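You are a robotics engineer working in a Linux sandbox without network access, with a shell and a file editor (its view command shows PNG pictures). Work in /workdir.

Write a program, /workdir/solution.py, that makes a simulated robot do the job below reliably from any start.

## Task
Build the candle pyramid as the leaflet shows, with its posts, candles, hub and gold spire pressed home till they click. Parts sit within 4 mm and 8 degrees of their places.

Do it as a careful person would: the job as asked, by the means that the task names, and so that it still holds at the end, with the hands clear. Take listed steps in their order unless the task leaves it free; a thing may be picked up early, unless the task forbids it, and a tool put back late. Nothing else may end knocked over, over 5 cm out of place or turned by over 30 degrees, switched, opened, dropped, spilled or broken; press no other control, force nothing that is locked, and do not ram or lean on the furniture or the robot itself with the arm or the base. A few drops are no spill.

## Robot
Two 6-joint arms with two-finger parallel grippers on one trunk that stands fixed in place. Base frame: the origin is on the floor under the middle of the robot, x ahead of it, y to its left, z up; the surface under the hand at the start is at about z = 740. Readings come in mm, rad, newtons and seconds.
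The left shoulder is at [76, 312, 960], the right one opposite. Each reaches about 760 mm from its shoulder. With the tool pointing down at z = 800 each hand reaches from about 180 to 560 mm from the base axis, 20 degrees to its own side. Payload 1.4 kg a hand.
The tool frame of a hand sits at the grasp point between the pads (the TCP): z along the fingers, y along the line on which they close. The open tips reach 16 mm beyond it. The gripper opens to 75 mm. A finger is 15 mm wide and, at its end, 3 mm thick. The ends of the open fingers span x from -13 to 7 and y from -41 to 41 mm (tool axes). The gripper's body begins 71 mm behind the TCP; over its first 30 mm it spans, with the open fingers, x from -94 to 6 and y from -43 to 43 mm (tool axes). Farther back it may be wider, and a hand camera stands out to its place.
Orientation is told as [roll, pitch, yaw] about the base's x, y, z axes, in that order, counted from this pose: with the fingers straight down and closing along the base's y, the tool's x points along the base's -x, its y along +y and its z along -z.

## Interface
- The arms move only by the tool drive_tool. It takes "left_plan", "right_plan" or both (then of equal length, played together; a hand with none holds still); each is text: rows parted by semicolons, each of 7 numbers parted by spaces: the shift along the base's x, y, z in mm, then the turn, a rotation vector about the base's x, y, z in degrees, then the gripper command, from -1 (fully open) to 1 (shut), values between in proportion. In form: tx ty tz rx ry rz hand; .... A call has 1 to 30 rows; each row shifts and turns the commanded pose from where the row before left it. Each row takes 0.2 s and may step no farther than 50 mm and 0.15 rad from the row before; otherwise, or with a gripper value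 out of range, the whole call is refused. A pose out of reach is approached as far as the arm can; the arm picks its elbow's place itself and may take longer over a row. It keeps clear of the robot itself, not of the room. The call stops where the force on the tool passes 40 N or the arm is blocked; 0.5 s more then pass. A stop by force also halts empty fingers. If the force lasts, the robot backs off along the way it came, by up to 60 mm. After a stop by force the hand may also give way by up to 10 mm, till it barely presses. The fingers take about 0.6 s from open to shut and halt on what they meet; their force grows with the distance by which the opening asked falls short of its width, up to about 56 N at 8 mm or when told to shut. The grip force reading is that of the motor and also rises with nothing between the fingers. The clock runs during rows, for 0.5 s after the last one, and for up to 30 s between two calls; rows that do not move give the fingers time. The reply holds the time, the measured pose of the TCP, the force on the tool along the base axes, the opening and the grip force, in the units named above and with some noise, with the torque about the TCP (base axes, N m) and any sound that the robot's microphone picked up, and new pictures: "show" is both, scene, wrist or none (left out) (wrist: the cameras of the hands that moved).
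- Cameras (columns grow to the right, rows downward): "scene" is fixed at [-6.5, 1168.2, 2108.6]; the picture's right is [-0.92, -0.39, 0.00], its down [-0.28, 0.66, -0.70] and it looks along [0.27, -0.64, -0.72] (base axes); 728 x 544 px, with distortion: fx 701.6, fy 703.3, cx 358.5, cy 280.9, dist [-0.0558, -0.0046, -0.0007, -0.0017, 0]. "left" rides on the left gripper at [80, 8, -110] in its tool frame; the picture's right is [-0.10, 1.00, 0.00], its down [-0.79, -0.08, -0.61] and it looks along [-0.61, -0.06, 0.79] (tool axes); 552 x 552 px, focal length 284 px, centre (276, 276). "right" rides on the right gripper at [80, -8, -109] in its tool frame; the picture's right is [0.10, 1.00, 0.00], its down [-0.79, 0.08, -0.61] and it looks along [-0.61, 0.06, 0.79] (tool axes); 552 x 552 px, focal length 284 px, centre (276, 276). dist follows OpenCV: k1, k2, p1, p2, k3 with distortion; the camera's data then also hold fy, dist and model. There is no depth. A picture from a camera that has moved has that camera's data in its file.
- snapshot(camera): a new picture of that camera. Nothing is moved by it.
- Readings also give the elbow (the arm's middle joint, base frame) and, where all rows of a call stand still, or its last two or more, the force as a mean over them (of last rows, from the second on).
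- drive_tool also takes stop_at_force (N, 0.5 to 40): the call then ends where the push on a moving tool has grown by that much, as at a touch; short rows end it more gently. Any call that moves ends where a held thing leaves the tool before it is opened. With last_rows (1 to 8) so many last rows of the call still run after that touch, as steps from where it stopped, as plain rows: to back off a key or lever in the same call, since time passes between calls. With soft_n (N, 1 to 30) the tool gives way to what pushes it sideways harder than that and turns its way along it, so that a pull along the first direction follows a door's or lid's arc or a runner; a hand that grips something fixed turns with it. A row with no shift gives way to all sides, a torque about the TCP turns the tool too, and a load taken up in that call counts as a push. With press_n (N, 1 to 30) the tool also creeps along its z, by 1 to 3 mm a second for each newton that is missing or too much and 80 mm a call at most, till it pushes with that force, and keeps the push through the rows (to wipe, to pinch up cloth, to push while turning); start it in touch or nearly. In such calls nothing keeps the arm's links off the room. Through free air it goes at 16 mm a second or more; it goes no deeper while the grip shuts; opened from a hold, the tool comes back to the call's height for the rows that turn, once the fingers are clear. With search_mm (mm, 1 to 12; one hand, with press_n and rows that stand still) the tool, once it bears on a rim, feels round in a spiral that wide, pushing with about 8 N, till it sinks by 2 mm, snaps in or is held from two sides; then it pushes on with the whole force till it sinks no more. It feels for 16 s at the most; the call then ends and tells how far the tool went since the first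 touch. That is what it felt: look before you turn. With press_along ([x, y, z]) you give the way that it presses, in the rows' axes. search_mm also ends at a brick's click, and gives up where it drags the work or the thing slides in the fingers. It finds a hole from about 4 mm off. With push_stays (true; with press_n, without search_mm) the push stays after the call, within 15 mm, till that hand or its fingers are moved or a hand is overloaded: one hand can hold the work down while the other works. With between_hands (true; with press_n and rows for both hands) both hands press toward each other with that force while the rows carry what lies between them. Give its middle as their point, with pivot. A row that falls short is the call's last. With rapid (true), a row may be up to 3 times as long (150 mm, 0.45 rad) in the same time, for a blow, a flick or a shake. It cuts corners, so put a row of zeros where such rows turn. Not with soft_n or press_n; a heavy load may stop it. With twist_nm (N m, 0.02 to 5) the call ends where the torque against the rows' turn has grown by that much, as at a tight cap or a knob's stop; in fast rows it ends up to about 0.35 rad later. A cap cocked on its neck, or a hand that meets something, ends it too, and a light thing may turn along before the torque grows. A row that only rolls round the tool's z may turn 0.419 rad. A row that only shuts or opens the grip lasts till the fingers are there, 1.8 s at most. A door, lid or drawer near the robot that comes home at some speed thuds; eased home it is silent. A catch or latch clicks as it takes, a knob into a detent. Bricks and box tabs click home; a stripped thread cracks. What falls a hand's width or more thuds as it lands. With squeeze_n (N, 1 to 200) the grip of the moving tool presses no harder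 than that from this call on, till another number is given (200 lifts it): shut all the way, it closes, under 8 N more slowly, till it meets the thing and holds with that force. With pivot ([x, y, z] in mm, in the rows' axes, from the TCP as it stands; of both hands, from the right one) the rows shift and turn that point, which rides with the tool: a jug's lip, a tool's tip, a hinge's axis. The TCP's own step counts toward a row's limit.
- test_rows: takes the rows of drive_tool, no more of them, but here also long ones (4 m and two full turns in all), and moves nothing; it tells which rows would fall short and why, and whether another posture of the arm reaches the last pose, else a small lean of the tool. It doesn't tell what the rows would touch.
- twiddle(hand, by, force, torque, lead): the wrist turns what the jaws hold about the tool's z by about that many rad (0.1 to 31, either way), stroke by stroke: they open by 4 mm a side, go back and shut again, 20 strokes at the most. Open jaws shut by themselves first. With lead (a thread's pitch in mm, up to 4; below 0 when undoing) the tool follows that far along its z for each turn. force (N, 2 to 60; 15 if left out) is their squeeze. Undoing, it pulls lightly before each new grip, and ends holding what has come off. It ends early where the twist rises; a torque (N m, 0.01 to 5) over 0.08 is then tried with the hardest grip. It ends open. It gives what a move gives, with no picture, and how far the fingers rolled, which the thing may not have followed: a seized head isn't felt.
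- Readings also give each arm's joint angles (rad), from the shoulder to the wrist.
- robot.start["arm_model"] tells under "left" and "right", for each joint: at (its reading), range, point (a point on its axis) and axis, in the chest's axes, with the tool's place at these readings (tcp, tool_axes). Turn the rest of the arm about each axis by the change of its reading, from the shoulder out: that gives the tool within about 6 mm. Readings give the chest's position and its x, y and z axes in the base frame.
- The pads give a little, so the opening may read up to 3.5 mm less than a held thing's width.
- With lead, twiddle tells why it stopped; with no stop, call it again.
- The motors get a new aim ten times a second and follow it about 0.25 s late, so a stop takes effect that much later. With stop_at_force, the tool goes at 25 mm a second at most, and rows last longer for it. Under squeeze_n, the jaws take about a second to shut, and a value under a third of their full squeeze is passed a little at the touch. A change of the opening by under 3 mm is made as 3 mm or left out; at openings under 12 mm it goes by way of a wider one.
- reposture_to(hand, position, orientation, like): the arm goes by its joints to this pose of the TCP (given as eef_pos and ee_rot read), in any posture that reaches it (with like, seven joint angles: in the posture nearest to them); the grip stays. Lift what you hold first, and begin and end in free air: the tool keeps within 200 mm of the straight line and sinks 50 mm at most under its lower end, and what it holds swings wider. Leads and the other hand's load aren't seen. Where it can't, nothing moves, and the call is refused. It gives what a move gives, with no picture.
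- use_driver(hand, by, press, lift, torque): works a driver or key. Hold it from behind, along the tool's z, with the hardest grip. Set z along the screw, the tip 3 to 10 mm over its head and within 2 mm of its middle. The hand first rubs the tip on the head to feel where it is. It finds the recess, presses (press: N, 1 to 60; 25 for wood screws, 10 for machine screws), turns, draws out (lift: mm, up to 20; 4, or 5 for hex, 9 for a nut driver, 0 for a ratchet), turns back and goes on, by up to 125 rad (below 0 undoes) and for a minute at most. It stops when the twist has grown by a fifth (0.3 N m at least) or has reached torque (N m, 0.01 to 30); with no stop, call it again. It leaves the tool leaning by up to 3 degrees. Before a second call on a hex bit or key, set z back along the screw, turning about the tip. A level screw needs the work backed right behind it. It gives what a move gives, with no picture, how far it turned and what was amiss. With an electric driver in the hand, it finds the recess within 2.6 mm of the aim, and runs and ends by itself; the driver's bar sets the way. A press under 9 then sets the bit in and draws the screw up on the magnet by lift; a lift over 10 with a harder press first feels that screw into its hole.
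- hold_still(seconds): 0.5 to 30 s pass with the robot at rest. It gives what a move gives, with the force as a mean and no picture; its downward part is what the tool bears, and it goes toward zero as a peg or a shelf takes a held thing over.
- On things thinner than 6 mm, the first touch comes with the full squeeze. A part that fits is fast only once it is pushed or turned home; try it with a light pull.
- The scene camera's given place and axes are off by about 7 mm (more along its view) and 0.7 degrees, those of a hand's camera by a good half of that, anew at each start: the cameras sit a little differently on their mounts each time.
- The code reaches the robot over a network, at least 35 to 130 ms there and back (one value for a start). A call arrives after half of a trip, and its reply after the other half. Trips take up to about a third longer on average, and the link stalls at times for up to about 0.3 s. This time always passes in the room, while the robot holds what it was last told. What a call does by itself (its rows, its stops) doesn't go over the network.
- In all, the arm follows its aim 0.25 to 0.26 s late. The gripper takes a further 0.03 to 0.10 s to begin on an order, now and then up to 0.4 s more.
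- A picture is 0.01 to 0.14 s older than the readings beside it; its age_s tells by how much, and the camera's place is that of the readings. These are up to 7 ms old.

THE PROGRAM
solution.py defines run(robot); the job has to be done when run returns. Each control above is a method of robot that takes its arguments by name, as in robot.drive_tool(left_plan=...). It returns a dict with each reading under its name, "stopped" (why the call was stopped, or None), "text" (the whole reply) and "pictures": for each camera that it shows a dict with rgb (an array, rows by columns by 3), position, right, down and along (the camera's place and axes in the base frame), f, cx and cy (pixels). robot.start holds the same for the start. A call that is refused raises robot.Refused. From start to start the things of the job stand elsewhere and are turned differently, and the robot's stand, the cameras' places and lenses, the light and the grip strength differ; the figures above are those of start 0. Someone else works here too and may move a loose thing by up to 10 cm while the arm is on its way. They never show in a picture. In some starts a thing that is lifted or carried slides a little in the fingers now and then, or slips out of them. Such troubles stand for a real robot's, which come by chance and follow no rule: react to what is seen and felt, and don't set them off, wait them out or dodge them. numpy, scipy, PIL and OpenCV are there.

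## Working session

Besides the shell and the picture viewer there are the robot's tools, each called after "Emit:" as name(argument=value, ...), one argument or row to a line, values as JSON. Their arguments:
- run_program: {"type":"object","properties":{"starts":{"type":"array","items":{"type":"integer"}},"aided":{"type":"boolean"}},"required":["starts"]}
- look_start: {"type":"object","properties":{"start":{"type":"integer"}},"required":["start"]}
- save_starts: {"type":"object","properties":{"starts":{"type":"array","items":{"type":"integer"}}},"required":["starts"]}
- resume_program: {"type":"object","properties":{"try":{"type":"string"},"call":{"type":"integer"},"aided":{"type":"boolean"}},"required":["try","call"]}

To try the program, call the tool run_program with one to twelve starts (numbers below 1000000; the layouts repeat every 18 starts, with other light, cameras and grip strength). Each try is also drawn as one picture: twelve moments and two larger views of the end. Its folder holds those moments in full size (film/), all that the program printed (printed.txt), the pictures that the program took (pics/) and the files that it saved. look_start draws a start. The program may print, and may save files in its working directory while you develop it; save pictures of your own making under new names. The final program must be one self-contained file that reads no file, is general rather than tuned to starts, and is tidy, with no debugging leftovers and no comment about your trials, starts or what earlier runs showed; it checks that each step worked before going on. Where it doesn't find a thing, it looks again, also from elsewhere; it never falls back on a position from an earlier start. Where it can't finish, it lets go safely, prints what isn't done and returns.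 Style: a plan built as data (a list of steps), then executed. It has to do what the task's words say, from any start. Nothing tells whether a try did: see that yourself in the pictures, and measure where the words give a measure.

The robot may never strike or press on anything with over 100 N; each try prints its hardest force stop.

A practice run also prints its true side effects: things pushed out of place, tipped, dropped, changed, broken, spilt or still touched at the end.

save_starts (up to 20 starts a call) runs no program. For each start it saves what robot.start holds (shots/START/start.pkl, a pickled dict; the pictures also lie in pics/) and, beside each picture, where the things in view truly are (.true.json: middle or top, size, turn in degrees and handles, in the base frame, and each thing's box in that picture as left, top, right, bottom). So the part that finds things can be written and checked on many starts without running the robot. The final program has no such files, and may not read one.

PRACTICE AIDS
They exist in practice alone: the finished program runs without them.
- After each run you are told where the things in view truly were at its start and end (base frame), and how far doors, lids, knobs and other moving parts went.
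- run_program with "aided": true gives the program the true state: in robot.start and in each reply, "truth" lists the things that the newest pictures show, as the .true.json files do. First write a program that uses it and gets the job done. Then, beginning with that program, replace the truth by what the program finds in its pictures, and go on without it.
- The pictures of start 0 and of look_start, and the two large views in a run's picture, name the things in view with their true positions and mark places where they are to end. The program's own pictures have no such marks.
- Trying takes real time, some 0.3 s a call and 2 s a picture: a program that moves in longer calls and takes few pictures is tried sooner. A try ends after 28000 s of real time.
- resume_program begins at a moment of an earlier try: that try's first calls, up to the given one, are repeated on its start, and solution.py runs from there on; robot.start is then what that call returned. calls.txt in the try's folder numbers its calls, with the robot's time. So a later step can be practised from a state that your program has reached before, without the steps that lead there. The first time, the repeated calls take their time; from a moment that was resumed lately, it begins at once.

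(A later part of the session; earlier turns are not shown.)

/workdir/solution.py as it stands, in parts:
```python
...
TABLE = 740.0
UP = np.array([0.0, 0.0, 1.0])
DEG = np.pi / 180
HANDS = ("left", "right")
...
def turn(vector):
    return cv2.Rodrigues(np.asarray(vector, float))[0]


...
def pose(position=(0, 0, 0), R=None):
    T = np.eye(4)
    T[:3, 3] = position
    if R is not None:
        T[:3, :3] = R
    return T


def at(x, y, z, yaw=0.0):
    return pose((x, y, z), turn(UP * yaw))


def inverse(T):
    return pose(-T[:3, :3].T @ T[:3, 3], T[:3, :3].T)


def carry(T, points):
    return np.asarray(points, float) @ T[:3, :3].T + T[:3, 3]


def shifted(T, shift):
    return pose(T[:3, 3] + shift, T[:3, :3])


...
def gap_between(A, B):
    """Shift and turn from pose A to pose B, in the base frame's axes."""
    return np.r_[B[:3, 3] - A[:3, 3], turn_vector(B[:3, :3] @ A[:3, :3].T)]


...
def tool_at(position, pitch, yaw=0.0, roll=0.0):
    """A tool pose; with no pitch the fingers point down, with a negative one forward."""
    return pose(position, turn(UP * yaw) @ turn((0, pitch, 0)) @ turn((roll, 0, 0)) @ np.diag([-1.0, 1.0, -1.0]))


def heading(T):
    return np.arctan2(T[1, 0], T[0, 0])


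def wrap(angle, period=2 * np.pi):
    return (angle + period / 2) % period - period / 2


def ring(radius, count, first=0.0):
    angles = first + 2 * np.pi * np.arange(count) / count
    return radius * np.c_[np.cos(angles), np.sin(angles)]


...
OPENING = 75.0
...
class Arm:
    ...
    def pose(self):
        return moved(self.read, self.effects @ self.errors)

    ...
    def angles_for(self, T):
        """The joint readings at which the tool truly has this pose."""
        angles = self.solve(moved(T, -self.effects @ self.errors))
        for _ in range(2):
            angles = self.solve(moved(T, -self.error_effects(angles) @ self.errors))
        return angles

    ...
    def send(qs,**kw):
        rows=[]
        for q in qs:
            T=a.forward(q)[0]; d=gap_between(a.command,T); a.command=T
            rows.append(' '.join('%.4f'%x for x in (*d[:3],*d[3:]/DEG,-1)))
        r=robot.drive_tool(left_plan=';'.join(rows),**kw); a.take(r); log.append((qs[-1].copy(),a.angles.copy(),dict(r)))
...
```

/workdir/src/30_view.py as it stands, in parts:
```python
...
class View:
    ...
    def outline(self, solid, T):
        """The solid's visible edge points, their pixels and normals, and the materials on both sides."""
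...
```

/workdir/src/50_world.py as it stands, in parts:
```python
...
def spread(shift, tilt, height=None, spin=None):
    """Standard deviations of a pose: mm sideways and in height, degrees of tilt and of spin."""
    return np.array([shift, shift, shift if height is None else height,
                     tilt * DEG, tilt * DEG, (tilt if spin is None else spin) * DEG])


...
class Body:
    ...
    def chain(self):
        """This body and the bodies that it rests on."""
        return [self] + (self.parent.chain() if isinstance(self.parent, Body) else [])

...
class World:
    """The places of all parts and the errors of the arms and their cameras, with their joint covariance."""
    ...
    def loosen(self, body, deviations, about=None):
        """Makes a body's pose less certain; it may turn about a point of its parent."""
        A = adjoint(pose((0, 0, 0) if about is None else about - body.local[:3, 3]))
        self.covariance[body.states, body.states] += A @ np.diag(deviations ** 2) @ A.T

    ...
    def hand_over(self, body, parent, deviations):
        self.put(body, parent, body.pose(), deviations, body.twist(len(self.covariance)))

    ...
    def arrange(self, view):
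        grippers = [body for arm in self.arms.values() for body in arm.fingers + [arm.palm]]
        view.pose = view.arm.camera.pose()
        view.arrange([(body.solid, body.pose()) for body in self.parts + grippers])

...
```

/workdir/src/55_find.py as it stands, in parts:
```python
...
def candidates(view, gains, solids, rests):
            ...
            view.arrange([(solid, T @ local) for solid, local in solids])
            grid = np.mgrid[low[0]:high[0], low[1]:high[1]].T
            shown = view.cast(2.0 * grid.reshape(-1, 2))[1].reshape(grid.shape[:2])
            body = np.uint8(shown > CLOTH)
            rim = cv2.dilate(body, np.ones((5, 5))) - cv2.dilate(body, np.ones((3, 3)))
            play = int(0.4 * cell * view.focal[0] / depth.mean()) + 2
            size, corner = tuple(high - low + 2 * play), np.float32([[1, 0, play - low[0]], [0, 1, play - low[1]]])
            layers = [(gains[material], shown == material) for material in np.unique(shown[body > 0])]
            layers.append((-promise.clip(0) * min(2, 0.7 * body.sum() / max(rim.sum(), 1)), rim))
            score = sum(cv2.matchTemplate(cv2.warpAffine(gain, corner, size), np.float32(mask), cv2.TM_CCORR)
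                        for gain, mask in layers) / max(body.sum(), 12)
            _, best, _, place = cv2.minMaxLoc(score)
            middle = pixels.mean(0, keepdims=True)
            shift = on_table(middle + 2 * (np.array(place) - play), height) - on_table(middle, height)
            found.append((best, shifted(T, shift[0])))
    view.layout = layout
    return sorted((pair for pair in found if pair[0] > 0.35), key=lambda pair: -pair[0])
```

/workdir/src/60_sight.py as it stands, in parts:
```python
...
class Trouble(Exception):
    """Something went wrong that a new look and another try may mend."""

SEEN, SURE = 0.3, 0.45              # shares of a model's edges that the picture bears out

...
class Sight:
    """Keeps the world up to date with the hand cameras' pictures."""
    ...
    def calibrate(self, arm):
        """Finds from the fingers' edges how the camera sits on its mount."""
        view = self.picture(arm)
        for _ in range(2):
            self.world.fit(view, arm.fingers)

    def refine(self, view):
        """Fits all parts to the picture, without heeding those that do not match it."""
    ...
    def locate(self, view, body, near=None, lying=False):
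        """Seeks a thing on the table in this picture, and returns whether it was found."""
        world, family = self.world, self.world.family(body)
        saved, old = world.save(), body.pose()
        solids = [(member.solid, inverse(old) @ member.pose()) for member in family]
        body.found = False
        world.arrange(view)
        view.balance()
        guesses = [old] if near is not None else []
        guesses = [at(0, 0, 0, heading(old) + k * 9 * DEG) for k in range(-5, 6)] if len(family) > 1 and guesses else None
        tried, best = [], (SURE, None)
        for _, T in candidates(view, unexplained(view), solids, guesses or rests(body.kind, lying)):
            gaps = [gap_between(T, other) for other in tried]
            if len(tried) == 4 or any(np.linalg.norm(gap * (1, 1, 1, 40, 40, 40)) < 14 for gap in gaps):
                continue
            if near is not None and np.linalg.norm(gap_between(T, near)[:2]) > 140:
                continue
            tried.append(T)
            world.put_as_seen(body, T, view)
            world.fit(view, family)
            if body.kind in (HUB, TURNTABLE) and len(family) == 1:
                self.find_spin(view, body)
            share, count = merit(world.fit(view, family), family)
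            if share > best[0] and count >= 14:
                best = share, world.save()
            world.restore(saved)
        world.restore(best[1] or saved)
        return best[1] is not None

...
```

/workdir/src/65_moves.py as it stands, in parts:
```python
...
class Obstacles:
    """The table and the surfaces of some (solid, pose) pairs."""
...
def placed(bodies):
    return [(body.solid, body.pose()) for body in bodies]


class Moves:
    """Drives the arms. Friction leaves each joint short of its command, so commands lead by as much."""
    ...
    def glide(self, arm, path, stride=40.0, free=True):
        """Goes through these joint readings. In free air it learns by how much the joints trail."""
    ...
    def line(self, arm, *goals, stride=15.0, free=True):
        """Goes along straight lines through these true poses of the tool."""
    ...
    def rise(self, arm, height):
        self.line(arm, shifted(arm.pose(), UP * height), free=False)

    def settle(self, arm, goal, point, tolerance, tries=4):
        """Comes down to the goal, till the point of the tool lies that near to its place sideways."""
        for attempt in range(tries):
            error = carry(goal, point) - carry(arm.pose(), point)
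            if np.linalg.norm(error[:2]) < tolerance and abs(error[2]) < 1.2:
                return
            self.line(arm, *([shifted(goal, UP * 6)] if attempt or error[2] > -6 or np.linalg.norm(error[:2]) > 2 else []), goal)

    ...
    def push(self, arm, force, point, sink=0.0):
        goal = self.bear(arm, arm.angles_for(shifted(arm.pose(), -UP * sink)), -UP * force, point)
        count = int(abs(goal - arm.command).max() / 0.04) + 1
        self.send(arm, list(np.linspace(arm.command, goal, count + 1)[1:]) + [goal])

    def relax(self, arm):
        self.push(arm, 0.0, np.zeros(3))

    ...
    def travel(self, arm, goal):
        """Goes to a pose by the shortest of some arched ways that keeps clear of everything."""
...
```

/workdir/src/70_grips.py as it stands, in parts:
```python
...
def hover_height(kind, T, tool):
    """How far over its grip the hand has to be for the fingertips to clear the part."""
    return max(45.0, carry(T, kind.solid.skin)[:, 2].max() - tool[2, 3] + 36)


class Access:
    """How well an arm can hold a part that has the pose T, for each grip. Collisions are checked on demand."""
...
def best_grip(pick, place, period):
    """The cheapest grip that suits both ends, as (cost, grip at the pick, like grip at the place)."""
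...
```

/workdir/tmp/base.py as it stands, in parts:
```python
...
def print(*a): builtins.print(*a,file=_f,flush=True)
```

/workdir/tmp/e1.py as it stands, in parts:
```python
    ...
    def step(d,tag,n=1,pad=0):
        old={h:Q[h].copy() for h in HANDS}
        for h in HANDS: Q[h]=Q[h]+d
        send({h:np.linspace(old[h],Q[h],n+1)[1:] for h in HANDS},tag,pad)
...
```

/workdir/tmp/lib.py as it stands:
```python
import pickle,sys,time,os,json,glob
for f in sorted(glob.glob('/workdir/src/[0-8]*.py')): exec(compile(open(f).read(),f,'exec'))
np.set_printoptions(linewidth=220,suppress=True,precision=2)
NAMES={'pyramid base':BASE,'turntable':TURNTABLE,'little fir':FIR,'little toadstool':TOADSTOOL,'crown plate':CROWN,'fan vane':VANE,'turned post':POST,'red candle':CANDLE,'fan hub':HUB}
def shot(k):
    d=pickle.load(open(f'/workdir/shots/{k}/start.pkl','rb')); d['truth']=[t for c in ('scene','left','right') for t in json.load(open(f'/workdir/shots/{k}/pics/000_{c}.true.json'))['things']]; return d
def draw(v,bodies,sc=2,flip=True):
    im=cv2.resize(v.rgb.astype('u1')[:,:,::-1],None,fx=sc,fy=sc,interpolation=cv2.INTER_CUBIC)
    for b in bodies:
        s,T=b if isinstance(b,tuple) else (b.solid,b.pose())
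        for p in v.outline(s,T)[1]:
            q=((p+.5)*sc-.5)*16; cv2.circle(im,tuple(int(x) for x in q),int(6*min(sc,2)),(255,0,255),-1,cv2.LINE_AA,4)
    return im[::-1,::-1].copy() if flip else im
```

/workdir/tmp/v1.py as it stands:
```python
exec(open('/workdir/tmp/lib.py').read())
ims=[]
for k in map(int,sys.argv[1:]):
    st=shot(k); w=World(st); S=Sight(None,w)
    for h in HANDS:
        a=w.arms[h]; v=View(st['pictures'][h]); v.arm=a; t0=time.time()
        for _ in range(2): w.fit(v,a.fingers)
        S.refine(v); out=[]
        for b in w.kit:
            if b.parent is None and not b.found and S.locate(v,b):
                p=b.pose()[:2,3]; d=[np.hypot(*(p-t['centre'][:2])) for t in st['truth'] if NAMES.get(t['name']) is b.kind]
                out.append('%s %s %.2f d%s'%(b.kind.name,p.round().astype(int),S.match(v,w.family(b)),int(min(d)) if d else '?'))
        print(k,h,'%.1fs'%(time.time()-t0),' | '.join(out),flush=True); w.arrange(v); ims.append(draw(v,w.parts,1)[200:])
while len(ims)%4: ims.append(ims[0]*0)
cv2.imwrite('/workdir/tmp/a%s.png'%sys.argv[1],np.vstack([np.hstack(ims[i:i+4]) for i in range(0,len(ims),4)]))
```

```bash
cd /workdir && sed -i 's/min(2, 0.7 \* body.sum() \/ max(rim.sum(), 1))/float(min(2, 0.7 * body.sum() \/ max(rim.sum(), 1)))/' src/55_find.py && export OMP_NUM_THREADS=1; python tmp/v1.py 0 1 2 3 4 5 > tmp/o1 2>&1 & python tmp/v1.py 6 7 8 9 10 11; wait; cat tmp/o1
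```

```text
6 left 9.1s vane rack [497 -55] 0.45 d? | fir [406 291] 0.79 d33 | toadstool [428 194] 0.80 d30 | spire [532 428] 0.48 d?
6 right 9.5s base [490 -19] 0.55 d40 | hub [ 520 -465] 0.69 d?
7 left 12.2s base [470 -38] 0.75 d8 | post rack [544 320] 0.81 d? | fir [481 164] 0.66 d4 | toadstool [327 167] 0.70 d3
7 right 4.2s vane rack [ 342 -355] 0.70 d? | crown plate [ 515 -271] 0.76 d18 | hub [ 500 -434] 0.73 d? | spire [ 669 -423] 0.63 d?
8 left 6.9s base [492 -98] 0.68 d16 | post rack [549 311] 0.73 d? | fir [394 173] 0.73 d8 | toadstool [420  67] 0.73 d9 | spire [258 123] 0.45 d?
8 right 3.1s vane rack [ 374 -397] 0.68 d? | crown plate [ 631 -337] 0.74 d16 | hub [ 573 -499] 0.67 d?
9 left 11.7s base [484 -23] 0.63 d18 | post rack [623 330] 0.67 d? | turntable [660 156] 0.63 d18 | fir [497 185] 0.63 d9 | toadstool [421 177] 0.60 d6
9 right 3.9s vane rack [ 340 -340] 0.73 d? | crown plate [661  60] 0.43 d339 | hub [ 508 -419] 0.74 d? | spire [ 576 -464] 0.74 d?
10 left 12.8s base [499 -58] 0.67 d21 | post rack [479 311] 0.74 d? | crown plate [787 147] 0.38 d492 | turntable [573 154] 0.67 d18 | fir [479 138] 0.68 d14 | toadstool [311 112] 0.66 d7
10 right 2.9s vane rack [ 334 -334] 0.78 d? | hub [ 490 -462] 0.68 d? | fir [314 256] 0.82 d7
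11 left 7.9s crown plate [766  -2] 0.40 d365 | turntable [501 182] 0.68 d33 | fir [468 370] 0.72 d19 | fir [488 274] 0.73 d26
11 right 8.3s base [480  -6] 0.76 d37 | vane rack [ 314 -352] 0.75 d? | hub [ 511 -444] 0.63 d?
0 left 9.4s post rack [590 349] 0.73 d? | fir [472 388] 0.76 d20 | fir [379 241] 0.79 d24 | toadstool [474 136] 0.75 d37
0 right 6.1s base [438 -38] 0.74 d15 | vane rack [ 317 -353] 0.79 d? | crown plate [ 508 -279] 0.71 d23 | hub [ 473 -479] 0.57 d?
1 left 12.5s base [461 -77] 0.81 d15 | post rack [594 243] 0.83 d? | turntable [551  88] 0.77 d12 | fir [467  79] 0.75 d7 | toadstool [419 132] 0.71 d4
1 right 3.2s vane rack [ 332 -343] 0.76 d? | hub [ 481 -491] 0.84 d? | spire [ 501 -403] 0.79 d?
2 left 9.0s post rack [636 322] 0.67 d? | crown plate [766 -92] 0.38 d296 | turntable [552 142] 0.55 d27 | toadstool [331 138] 0.71 d26
2 right 4.7s base [499 -70] 0.72 d7 | vane rack [ 356 -382] 0.75 d? | hub [ 490 -480] 0.69 d? | spire [ 290 -619] 0.50 d?
3 left 10.3s base [452 -28] 0.83 d11 | post rack [500 295] 0.85 d? | crown plate [ 589 -302] 0.80 d27 | turntable [557 138] 0.77 d13 | toadstool [399 181] 0.71 d7
3 right 2.6s vane rack [ 343 -383] 0.81 d? | hub [ 497 -483] 0.74 d? | fir [279 150] 0.84 d1 | spire [ 590 -464] 0.73 d?
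4 left 13.1s base [491 -58] 0.65 d15 | post rack [497 337] 0.74 d? | crown plate [ 689 -247] 0.40 d122 | turntable [531 142] 0.63 d10 | fir [307  97] 0.61 d5 | toadstool [350 153] 0.73 d5
4 right 3.0s vane rack [ 362 -317] 0.61 d? | hub [ 501 -410] 0.64 d? | spire [ 488 -485] 0.63 d?
5 left 12.5s base [484 -26] 0.77 d27 | post rack [477 332] 0.82 d? | crown plate [ 549 -258] 0.85 d32 | turntable [638 187] 0.75 d27 | fir [518 202] 0.81 d17 | fir [373 346] 0.82 d11 | toadstool [435 168] 0.71 d11
5 right 2.4s vane rack [ 294 -327] 0.70 d? | hub [ 487 -476] 0.70 d?
```

```bash
cd /workdir && python - <<'E'
s=open('src/60_sight.py').read()
s=s.replace("SEEN, SURE = 0.3, 0.45              #","SEEN, SURE, FOUND = 0.3, 0.45, 0.56     #").replace("tried, best = [], (SURE, None)","tried, best = [], (FOUND, None)")
s=s.replace("        guesses = [old] if near is not None else []\n        guesses = [at(0, 0, 0, heading(old) + k * 9 * DEG) for k in range(-5, 6)] if len(family) > 1 and guesses else None\n",
"        guesses = near is not None and len(family) > 1 and [at(0, 0, 0, heading(old) + k * 9 * DEG) for k in range(-5, 6)]\n")
open('src/60_sight.py','w').write(s)
E
cat > src/80_build.py <<'E'


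# ---------------------------------------------------------------- building

PICK_MARGIN, PLACE_MARGIN = 8.0, 3.0        # of each open finger from the part
ATTEMPTS = 6


def viewpoint(arm, target, distance, elevation, side=0.0):
    """The tool pose from which the camera sees a point, well below the fingertips."""
    out = np.subtract(target[:2], arm.foot)
    azimuth = np.arctan2(out[1], out[0]) + side * DEG
    eye = target - distance * turn(UP * azimuth) @ turn((0, elevation * DEG, 0))[:, 0]
    return tool_at(eye, (elevation - 72) * DEG, azimuth) @ pose(-arm.camera.local[:3, 3])


def alike(kind, T, near):
    """The pose T, turned about its axis to the like one that is nearest to another pose."""
    R = T[:3, :3].T @ near[:3, :3]
    spin = np.arctan2(R[1, 0] - R[0, 1], R[0, 0] + R[1, 1])
    return T @ at(0, 0, 0, spin - (wrap(spin, kind.period) if kind.period else 0))


class Builder:
    def __init__(self, robot):
        self.world = World(robot.start)
        self.sight, self.moves = Sight(robot, self.world), Moves(robot, self.world)
        self.base, self.turntable = self.world.all(BASE)[0], self.world.all(TURNTABLE)[0]
        self.active = None

    # ------------------------------------------------------------ finding

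    def home(self, arm):
        return tool_at((285, np.sign(arm.foot[1]) * 330, 1000), -15 * DEG)

    def use(self, arm):
        """Parks the other arm, if that one worked last."""
        if self.active not in (None, arm):
            self.moves.travel(self.active, self.home(self.active))
        self.active = arm

    def missing(self):
        return [body for body in self.world.kit if body.parent is None and not body.found]

    def look_for(self, arm, target, distance, elevation, side, things):
        self.use(arm)
        self.moves.travel(arm, viewpoint(arm, np.r_[target, TABLE], distance, elevation, side))
        view = self.sight.look(arm)
        if [body for body in things if self.sight.locate(view, body)]:
            self.sight.refine(view)

    def survey(self):
        """Looks over the table with both hands till every thing is found."""
        arms = list(self.world.arms.values())
        for arm in arms:
            self.sight.calibrate(arm)
        for arm in arms:
            self.moves.glide(arm, [arm.angles_for(self.home(arm))])
        for arm in arms[::-1]:
            sign = np.sign(arm.foot[1])
            for (x, y), distance, elevation, side in (((470, 330), 400, 50, 0), ((500, 120), 430, 44, 12), ((460, 30), 370, 58, -14)):
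                wanted = [body for body in self.missing() if body.kind is BASE or (body.kind in LEFT_SIDE) == (sign > 0)]
                self.look_for(arm, (x, sign * y), distance, elevation, sign * side, wanted)
        self.search()

    def search(self):
        """Looks for what is missing from more and more places."""
        for distance, elevation, side in ((380, 56, 18), (400, 46, -22)):
            for x, y in ((400, 200), (560, 300), (560, -400), (560, -200), (400, -250), (560, 60)):
                if not self.missing():
                    return
                self.look_for(self.world.arms[HANDS[y < 0]], (x, y), distance, elevation, side, self.missing())
        if self.missing():
            raise Trouble(f"the {self.missing()[0].kind.name} is not to be seen")

    # ------------------------------------------------------------ choosing

    def obstacles(self, part):
        return Obstacles(placed(body for body in self.world.parts if body is not part))

    def carry_plan(self, part, goal, arms):
        """The cheapest (cost, arm, grip, grip at the goal) that takes a part to a pose."""
        obstacles, kind, plans = self.obstacles(part), part.kind, []
        margin = PLACE_MARGIN if kind is VANE else PICK_MARGIN
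        for arm in arms:
            pick, place = Access(arm, kind, part.pose(), obstacles, margin), Access(arm, kind, goal, obstacles, PLACE_MARGIN)
            cost, grip, last = best_grip(pick, place, kind.period)
            plans.append((cost, arm, grip, last))
        return min(plans, key=lambda plan: plan[0])

    # ------------------------------------------------------------ handling

    def take(self, arm, part, grip):
        """Closes the fingers on a part."""
        world, moves, sight, kind = self.world, self.moves, self.sight, part.kind
        self.use(arm)
        arm.opening = min(kind.width + 2 * (PICK_MARGIN - 2 * (kind is VANE)), OPENING)
        planned = part.pose() @ grip
        moves.travel(arm, shifted(planned, UP * hover_height(kind, part.pose(), planned)))
        sight.look(arm, part)
        if np.linalg.norm(gap_between(planned, part.pose() @ grip) * (1, 1, 1, 60, 60, 60)) > 16:
            raise Trouble(f"the {kind.name} has been moved")
        moves.line(arm, shifted(part.pose() @ grip, UP * 40), shifted(part.pose() @ grip, UP * 14))
        sight.look(arm, part)
        moves.settle(arm, part.pose() @ grip, np.zeros(3), 1.0)
        moves.grip(arm, 0.0)
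        if not kind.width - 6 < arm.gap < kind.width + 4:
            raise Trouble(f"the fingers missed the {kind.name}")

    def pick(self, arm, part, grip):
        self.take(arm, part, grip)
        self.world.hand_over(part, arm, np.array([0.4, 1.0, 0.4, 0.015, 0.015, 0.015]))
        arm.load, part.seat = part, None
        self.moves.rise(arm, part.kind.depth + 22)
        self.look_at_load(arm)

    def look_at_load(self, arm, *needed):
        self.world.loosen(arm.load, spread(0.15, 0.4))
        self.sight.look(arm, arm.load, *needed)

    def let_go(self, arm, parent):
        """Opens the fingers and draws the hand up. The part stays on this parent."""
        part, moves = arm.load, self.moves
        moves.relax(arm)
        moves.grip(arm, arm.gap + 2 * PLACE_MARGIN + 1.5)
        self.world.hand_over(part, parent, spread(0.7, 1.0))
        arm.load = None
        moves.rise(arm, hover_height(part.kind, part.pose(), arm.pose()))

    def insert(self, arm, host, seat, grip):
        """Brings the held part over its seat on the host, sinks it in and presses it home."""
        world, moves, part = self.world, self.moves, arm.load
        kind = part.kind
        spin = inverse(seat) @ alike(kind, seat, seat @ grip @ part.local)

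        def goal(height):
            return shifted(host.pose() @ seat @ spin, UP * height) @ inverse(part.local)

        def height():
            return part.pose()[2, 3] - (host.pose() @ seat)[2, 3]

        def foot():
            return carry(part.local, (0, 0, part.solid.skin[:, 2].min()))

        planned = goal(0)
        moves.travel(arm, goal(kind.depth + (50 if kind is CROWN else 24)))
        self.look_at_load(arm, host)
        if np.linalg.norm(gap_between(planned, goal(0))[:2]) > 25:
            raise Trouble(f"the {host.kind.name} has been moved")
        if kind is CROWN:
            moves.settle(arm, goal(38), foot(), 0.8)
            self.look_at_load(arm, host)
        for attempt in range(8):
            moves.line(arm, goal(kind.depth + 12), goal(kind.depth + 3))
            self.look_at_load(arm, host)
            aside = np.r_[ring(0.5 * attempt ** 0.5, 1, 2.4 * attempt)[0], 0]
            moves.settle(arm, shifted(goal(kind.depth + 3), aside), foot(), 0.5)
            moves.clicked = False
            moves.line(arm, shifted(goal(kind.depth - 5), aside), free=False)
            if height() > kind.depth - 3:
                moves.push(arm, 3.0, foot())
            if height() < kind.depth - 3 and self.sink(arm, height, foot()):
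                return
            self.look_at_load(arm, host)
            moves.relax(arm)
            moves.line(arm, shifted(arm.pose(), UP * (kind.depth + 6 - height())), free=False)
            world.loosen(self.base, spread(0.7, 0, 0, 0.4))
        raise Trouble(f"the {kind.name} does not go into its seat")

    def sink(self, arm, height, foot):
        """Takes a part that has entered its seat to the bottom. Returns whether it got there."""
        moves, kind = self.moves, arm.load.kind
        moves.line(arm, shifted(arm.pose(), -UP * (height() + 1)), free=False)
        for force in (4, 9, 15, 22, 29, 35) if kind.click else (2, 4, 7):
            if moves.clicked if kind.click else force > 2 and height() < 1.5:
                break
            moves.push(arm, force, foot, np.clip(height(), 0, 4))
        return moves.clicked if kind.click else height() < 2.5

    def misfit(self, part, host, seat):
        """Distance and angle between a part and its seat."""
        gap = gap_between(alike(part.kind, host.pose() @ seat, part.pose()), part.pose())
        return np.linalg.norm(gap[:3]), np.linalg.norm(gap[3:])

    def spin_rotor(self, yaw):
        """Turns the turntable, with all that it carries, to this angle on the base."""
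        world, moves, rotor = self.world, self.moves, self.turntable
        for _ in range(8):
            wanted = wrap(yaw - heading(rotor.local))
            if abs(wanted) < 3.5 * DEG:
                return
            handles = [body for kind in (VANE, SPIRE) for body in world.all(kind) if body.seat] or [rotor]
            strokes = int(abs(wanted) / (75 * DEG)) + 1
            plans = (self.spin_plan(handles, wanted / count) for count in (strokes, strokes + 1, 2 * strokes + 2))
            cost, arm, handle, grip, angle = next((plan for plan in plans if plan[0] < 12), (np.inf,) * 5)
            if cost == np.inf:
                raise Trouble("no hand can turn the turntable")
            self.take(arm, handle, grip)
            axis, tool = pose(rotor.pose()[:3, 3]), arm.pose()
            steps = np.linspace(0, angle, int(abs(angle) / (6 * DEG)) + 2)[1:]
            moves.line(arm, *(axis @ at(0, 0, 0, a) @ inverse(axis) @ tool for a in steps), free=False)
            rotor.local = at(0, 0, 0, gap_between(tool, arm.pose())[5]) @ rotor.local
            world.loosen(rotor, spread(0.4, 0.3, 0, 3))
            world.loosen(self.base, spread(1.0, 0, 0, 0.5))
            moves.relax(arm)
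            moves.grip(arm, arm.gap + 2 * PLACE_MARGIN + 1.5)
            moves.rise(arm, hover_height(handle.kind, handle.pose(), arm.pose()))
            self.sight.look(arm, handle)
        raise Trouble("the turntable does not turn as it should")

    def spin_plan(self, handles, angle):
        rotor, plans = self.turntable, []
        local = rotor.local
        for arm in self.world.arms.values():
            for handle in handles:
                ends = []
                for rotor.local in (at(0, 0, 0, angle) @ local, local):
                    ends.append(Access(arm, handle.kind, handle.pose(), self.obstacles(handle), PLACE_MARGIN + 1))
                cost, grip, _ = best_grip(ends[1], ends[0], 2 * np.pi)
                plans.append((cost + 1.5 * (arm is not self.active), arm, handle, grip, angle))
        return min(plans, key=lambda plan: plan[0])

    # ------------------------------------------------------------ one step

    def fit_part(self, step):
        world = self.world
        host, arms = world.all(step.host)[0], list(world.arms.values())
        parts = [body for body in world.all(step.kind) if not body.seat]

        def plans():
            return min(((*self.carry_plan(part, host.pose() @ step.seat, arms), part) for part in parts), key=lambda plan: plan[0])

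        if self.turntable in host.chain() and step.kind is not HUB:
            local, costs = self.turntable.local, {}
            for angle in (0, 30, -30, 60, -60, 90, -90, 120, -120, 150, -150, 180):
                self.turntable.local = at(0, 0, 0, angle * DEG) @ local
                costs[angle] = plans()[0] + (2 + abs(angle) / 60) * (angle != 0)
                if costs[angle] < 3 + abs(angle) / 60:
                    break
            self.turntable.local = local
            self.spin_rotor(heading(local) + min(costs, key=costs.get) * DEG)
        cost, arm, grip, last, part = plans()
        if cost == np.inf:
            self.pass_on(parts, host.pose() @ step.seat)
            cost, arm, grip, last, part = plans()
        self.pick(arm, part, grip)
        self.insert(arm, host, step.seat, last)
        self.let_go(arm, host)
        self.sight.look(arm, part)
        distance, angle = self.misfit(part, host, step.seat)
        if distance > 2.5 or angle > 6 * DEG:
            raise Trouble(f"the {part.kind.name} does not sit")
        part.seat = step
        world.put(part, host, alike(part.kind, host.pose() @ step.seat, part.pose()), spread(0.3, 0.4, 0.2, 2))

    def pass_on(self, parts, goal):
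        raise Trouble("no hand reaches")


LEFT_SIDE = (POST_RACK, TURNTABLE, FIR, TOADSTOOL)
E
cat > src/90_plan.py <<'E'


# ---------------------------------------------------------------- the plan

class Step:
    """Set a part of this kind in a seat on the host."""

    def __init__(self, kind, host, place, height, yaw=0.0):
        self.kind, self.host, self.seat = kind, host, at(*place, height, yaw * DEG)


AXIS = (0, 0)
PLAN = [
    Step(TURNTABLE, BASE, AXIS, WASHER_TOP, -40),
    Step(TOADSTOOL, TURNTABLE, PEGS[1], DISC_TOP),
    *(Step(FIR, TURNTABLE, PEGS[k], DISC_TOP) for k in (0, 2)),
    *(Step(POST, BASE, HOLES[k], BASE_TOP) for k in (2, 0, 1)),
    *(Step(CANDLE, BASE, CUPS[k], 21.2) for k in (2, 0, 1)),
    Step(CROWN, BASE, AXIS, BASE_TOP + POST_TOP),
    Step(HUB, TURNTABLE, AXIS, SHAFT_TOP, 30),
    *(Step(VANE, HUB, ring(SLOT, 1, k * 60 * DEG)[0], HUB_TOP, k * 60) for k in range(6)),
    Step(SPIRE, HUB, AXIS, HUB_TOP),
]
E
cat > tmp/dev.py <<'E'


# ======== development harness
import pickle, time, os, glob, functools, traceback, sys
np.set_printoptions(linewidth=220, suppress=True, precision=2)
LOG = open('out.txt', 'w'); T0 = time.time(); ST = {'calls': 0, 'time': 0, 'depth': 0, 'pic': 0, 'truth': []}
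def note(*a): print('%3d %4d' % (ST['calls'], ST['time']), ' ' * ST['depth'], *a, file=LOG, flush=True)
def brief(x):
    if isinstance(x, Arm): return x.name
    if isinstance(x, Body): return x.kind.name if x.kind else '?'
    if isinstance(x, Kind): return x.name
    if isinstance(x, Step): return x.kind.name
    if isinstance(x, np.ndarray) and x.shape == (4, 4):
        z = x[:3, 2]; return '<%.1f %.1f %.1f p%d h%d>' % (*x[:3, 3], np.degrees(np.arccos(min(1, abs(z[2])))), np.degrees(np.arctan2(x[0, 1] * -1, x[1, 1])))
    if isinstance(x, (float, np.floating)): return '%.2f' % x
    if isinstance(x, (int, str, bool, np.bool_)) or x is None: return str(x)
    if isinstance(x, tuple) and len(x) < 7: return '(' + ' '.join(map(brief, x)) + ')'
    return ''
def trace(cls, name, after=None):
    f = getattr(cls, name)
    @functools.wraps(f)
    def g(self, *a, **k):
        if after is None: note(name, *map(brief, a))
        ST['depth'] += 1
        try: r = f(self, *a, **k)
        finally: ST['depth'] -= 1
        if after: note(name, *after(self, r, *a, **k))
        return r
    setattr(cls, name, g)
class Spy:
    def __init__(s, robot): s.robot, s.start, s.Refused = robot, robot.start, robot.Refused
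    def __getattr__(s, n):
        def call(**k):
            r = getattr(s.robot, n)(**k); ST['calls'] += 1; ST['time'] = r.get('time', ST['time'])
            if 'left_eef_pos' in r: ST['last'] = (r['time'], r['left_eef_pos'], r['right_eef_pos'])
            extra = [l for l in r['text'].split('\n') if l and not l.startswith(('time', 'left_', 'right_', 'chest', 'picture')) and 'joints allow' not in l]
            if extra and n != 'snapshot': note('!!', ' / '.join(extra)[:400])
            if 'truth' in r and r.get('pictures'): ST['truth'] = r['truth']
            return r
        return call
def tip(arm):
    b = arm.load
    return carry(b.pose(), (0, 0, b.solid.skin[:, 2].min())) if b else arm.pose()[:3, 3]
def off(self, arm):
    if not arm.load or 'seat' not in ST: return ''
    host, seat = ST['seat']; T = host.pose() @ seat; d = tip(arm) - carry(T, (0, 0, arm.load.solid.skin[:, 2].min()))
    return 'OFF %s tilt %.1f' % (d, np.degrees(np.arccos(min(1, arm.load.pose()[2, 2]))))
TRUE = {'pyramid base': (BASE, 32), 'turntable': (TURNTABLE, 81), 'little fir': (FIR, 27), 'little toadstool': (TOADSTOOL, 20.5), 'turned post': (POST, 63.5), 'red candle': (CANDLE, 35), 'fan hub': (HUB, 16)}
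_look = Sight.look
def look(self, arm, *needed):
    pic = self.picture; keep = []
    self.picture = lambda a: keep.append(pic(a)) or keep[-1]
    try: return _look(self, arm, *needed)
    finally:
        del self.picture
        v = keep[0]; self.world.arrange(v); im = cv2.resize(v.rgb.astype('u1')[:, :, ::-1], None, fx=2, fy=2, interpolation=cv2.INTER_CUBIC)
        for b in self.world.parts + arm.fingers:
            for p in v.outline(b.solid, b.pose())[1]: cv2.circle(im, tuple(int(x) for x in ((p + .5) * 2 - .5) * 16), 12, (255, 0, 255), -1, cv2.LINE_AA, 4)
        cv2.imwrite('v%04d.jpg' % ST['calls'], im[::-1, ::-1][330:])
        pickle.dump((v.rgb.astype('u1'), arm.name, v.pose, arm.pose(), arm.gap, [(b.kind.name, b.pose(), self.quality.get(b), b is arm.load) for b in self.world.parts], ST['truth']), open('p%04d.pkl' % ST['calls'], 'wb'))
        q = self.quality; show = list(needed) + [b for b in q if b not in needed and b.kind and (b.kind is BASE or q[b][0] < SURE and q[b][1] > 30)]
        note('look', arm.name, ' '.join('%s %.2f/%d' % (b.kind.name[:6], *q.get(b, (0, 0))) for b in show), off(self, arm), 'hand %s' % arm.load.local[:3, 3] if arm.load else '')
Sight.look = look
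for n in ('take', 'pick', 'let_go', 'spin_rotor', 'fit_part', 'sink', 'search', 'pass_on', 'recover'):
    if hasattr(Builder, n): trace(Builder, n)
_insert = Builder.insert
def insert(self, arm, host, seat, *a):
    ST['seat'] = host, seat; note('insert')
    try: return _insert(self, arm, host, seat, *a)
    finally: ST.pop('seat')
Builder.insert = insert
trace(Builder, 'misfit', lambda s, r, *a: ('%.2f mm %.1f deg' % (r[0], r[1] / DEG),))
trace(Builder, 'spin_plan', lambda s, r, *a: (brief(r),))
trace(Sight, 'locate', lambda s, r, v, b, **k: (b.kind.name, r, brief(b.pose()) if r else ''))
trace(Sight, 'mend', lambda s, r, v, b: (b.kind.name, s.quality.get(b), brief(b.pose())))
trace(Moves, 'travel', lambda s, r, arm, T: (arm.name, brief(T), gap_between(T, arm.pose())[:3], 'q3 %.2f' % arm.angles[2]))
trace(Moves, 'line', lambda s, r, arm, *T, **k: (brief(T[-1]), 'err', gap_between(T[-1], arm.pose())[:3], 'F', arm.force, off(s, arm)))
trace(Moves, 'push', lambda s, r, arm, f, *a: (f, 'F', arm.force, 'gap', arm.gap, off(s, arm)))
trace(Moves, 'grip', lambda s, r, arm, o: (brief(o), 'gap', arm.gap, 'F', arm.force))
class Pack(pickle.Pickler):
    def persistent_id(s, o):
        if isinstance(o, (Kind, Solid, Step)): return next(i for i, x in enumerate(shared()) if x is o)
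        if isinstance(o, Spy): return 'robot'
        if isinstance(o, type) and o.__name__ in CLASSES: return o.__name__
class Unpack(pickle.Unpickler):
    def persistent_load(s, i): return s.robot if i == 'robot' else globals()[i] if isinstance(i, str) else shared()[i]
CLASSES = 'Builder World Arm Body Sight Moves'.split()
def shared():
    kinds = [BASE, POST_RACK, VANE_RACK, TURNTABLE, FIR, TOADSTOOL, POST, CANDLE, CROWN, HUB, VANE, SPIRE]
    return kinds + [k.solid for k in kinds] + FINGERS + [PALM] + PLAN
def key(last): return '%.1f_%s' % (last[0], '_'.join('%.0f' % x for x in (*last[1], *last[2])))
def checkpoint(b, index):
    a = b.active; b.moves.send(a, [a.command])
    with open('ck_%s.pkl' % key(ST['last']), 'wb') as f: Pack(f).dump((b, index, ST['calls']))
    note('CHECKPOINT before step', index, 'call', ST['calls'], 'real %d s' % (time.time() - T0))
def begin(robot):
    robot = Spy(robot); st = robot.start
    if st.get('time', 0) > 1:
        f = sorted(glob.glob('/workdir/runs/*/ck_%s.pkl' % key((st['time'], st['left_eef_pos'], st['right_eef_pos']))))[-1]
        u = Unpack(open(f, 'rb')); u.robot = robot; b, index, ST['calls'] = u.load(); return b, index
    return Builder(robot), -1
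def run(robot):
    b, first = begin(robot)
    try:
        if first < 0: b.survey(); first = 0; checkpoint(b, 0)
        for i in range(first, min(len(PLAN), first + STEPS)):
            b.fit_part(PLAN[i]); checkpoint(b, i + 1)
    except Exception:
        note(traceback.format_exc()); print(traceback.format_exc()[-300:])
E
cat > mk.sh <<'E'
#!/bin/bash
# mk.sh N : development build that does N steps
cd /workdir; cat src/*.py tmp/dev.py > solution.py; echo "STEPS = ${1:-99}" >> solution.py; python -m py_compile solution.py; rm -rf __pycache__
E
chmod +x mk.sh; ./mk.sh 2
```

```text
(no output)
```

Emit:
run_program(
  starts=[3,6],
  aided=true,
)

```text
start 3: the program ran to its end; ended at 129 s after 93 calls; force stops 0; side effects: none; picture: runs/011_start3/film.png
truly, at the start (base frame, mm): pyramid base middle [458.0, -18.0, 772.0], turned -89.0 degrees; turntable middle [550.0, 150.0, 821.0], turned -90.0 degrees; little fir middle [363.0, 290.0, 767.0], turned -83.0 degrees; little fir middle [278.0, 149.0, 767.0], turned -90.0 degrees; little toadstool middle [395.0, 187.0, 760.0], turned -107.0 degrees; crown plate middle [616.0, -296.0, 745.0], turned -120.0 degrees; fan vane middle [383.0, -267.0, 766.0], turned 0.0 degrees; fan vane middle [383.0, -313.0, 766.0], turned 0.0 degrees; fan vane middle [383.0, -359.0, 766.0], turned 0.0 degrees; fan vane middle [383.0, -405.0, 766.0], turned 0.0 degrees; fan vane middle [383.0, -451.0, 766.0], turned 0.0 degrees; fan vane middle [383.0, -497.0, 766.0], turned 0.0 degrees; turned post middle [517.0, 361.0, 821.0], turned -83.0 degrees; red candle middle [457.0, 354.0, 781.0], turned -83.0 degrees; turned post middle [523.0, 306.0, 821.0], turned -83.0 degrees; red candle middle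 [464.0, 299.0, 781.0], turned -83.0 degrees
truly, at the end (base frame, mm): pyramid base middle [458.0, -18.0, 772.0], turned -89.0 degrees; turntable middle [458.0, -18.0, 844.0], turned -129.0 degrees; little fir middle [363.0, 290.0, 767.0], turned -83.0 degrees; little fir middle [278.0, 149.0, 767.0], turned -90.0 degrees; little toadstool middle [434.0, 1.0, 791.0], turned -126.0 degrees; crown plate middle [616.0, -296.0, 745.0], turned -120.0 degrees; fan vane middle [383.0, -267.0, 766.0], turned 0.0 degrees; fan vane middle [383.0, -313.0, 766.0], turned 0.0 degrees; fan vane middle [383.0, -359.0, 766.0], turned 0.0 degrees; fan vane middle [383.0, -405.0, 766.0], turned 0.0 degrees; fan vane middle [383.0, -451.0, 766.0], turned 0.0 degrees; fan vane middle [383.0, -497.0, 766.0], turned 0.0 degrees; turned post middle [517.0, 361.0, 821.0], turned -83.0 degrees; red candle middle [457.0, 354.0, 781.0], turned -83.0 degrees; turned post middle [523.0, 306.0, 821.0], turned -83.0 degrees; red candle middle [464.0, 299.0, 781.0], turned -83.0 degrees

start 6: the program ran to its end; ended at 112 s after 84 calls; force stops 0; side effects: none; picture: runs/011_start6/film.png
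truly, at the start (base frame, mm): pyramid base middle [468.0, -52.0, 772.0], turned -94.0 degrees; turntable middle [548.0, 168.0, 821.0], turned -90.0 degrees; little fir middle [475.0, 330.0, 767.0], turned -91.0 degrees; little fir middle [431.0, 268.0, 767.0], turned -90.0 degrees; little toadstool middle [443.0, 167.0, 760.0], turned -125.0 degrees; crown plate middle [556.0, -275.0, 745.0], turned -81.0 degrees; fan vane middle [384.0, -200.0, 766.0], turned 2.0 degrees; fan vane middle [386.0, -246.0, 766.0], turned 2.0 degrees; fan vane middle [388.0, -292.0, 766.0], turned 2.0 degrees; fan vane middle [390.0, -338.0, 766.0], turned 2.0 degrees; fan vane middle [392.0, -384.0, 766.0], turned 2.0 degrees; fan vane middle [394.0, -430.0, 766.0], turned 2.0 degrees; turned post middle [637.0, 381.0, 821.0], turned -92.0 degrees; red candle middle [577.0, 384.0, 781.0], turned -92.0 degrees; turned post middle [634.0, 326.0, 821.0], turned -92.0 degrees; red candle middle [574.0, 329.0, 781.0], turned -92.0 degrees
truly, at the end (base frame, mm): pyramid base middle [468.0, -52.0, 772.0], turned -94.0 degrees; turntable middle [468.0, -52.0, 844.0], turned -133.0 degrees; little fir middle [475.0, 330.0, 767.0], turned -91.0 degrees; little fir middle [431.0, 268.0, 767.0], turned -90.0 degrees; little toadstool middle [445.0, -31.0, 791.0], turned -149.0 degrees; crown plate middle [556.0, -275.0, 745.0], turned -81.0 degrees; fan vane middle [384.0, -200.0, 766.0], turned 2.0 degrees; fan vane middle [386.0, -246.0, 766.0], turned 2.0 degrees; fan vane middle [388.0, -292.0, 766.0], turned 2.0 degrees; fan vane middle [390.0, -338.0, 766.0], turned 2.0 degrees; fan vane middle [392.0, -384.0, 766.0], turned 2.0 degrees; fan vane middle [394.0, -430.0, 766.0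], turned 2.0 degrees; turned post middle [637.0, 381.0, 821.0], turned -92.0 degrees; red candle middle [577.0, 384.0, 781.0], turned -92.0 degrees; turned post middle [634.0, 326.0, 821.0], turned -92.0 degrees; red candle middle [574.0, 329.0, 781.0], turned -92.0 degrees
```

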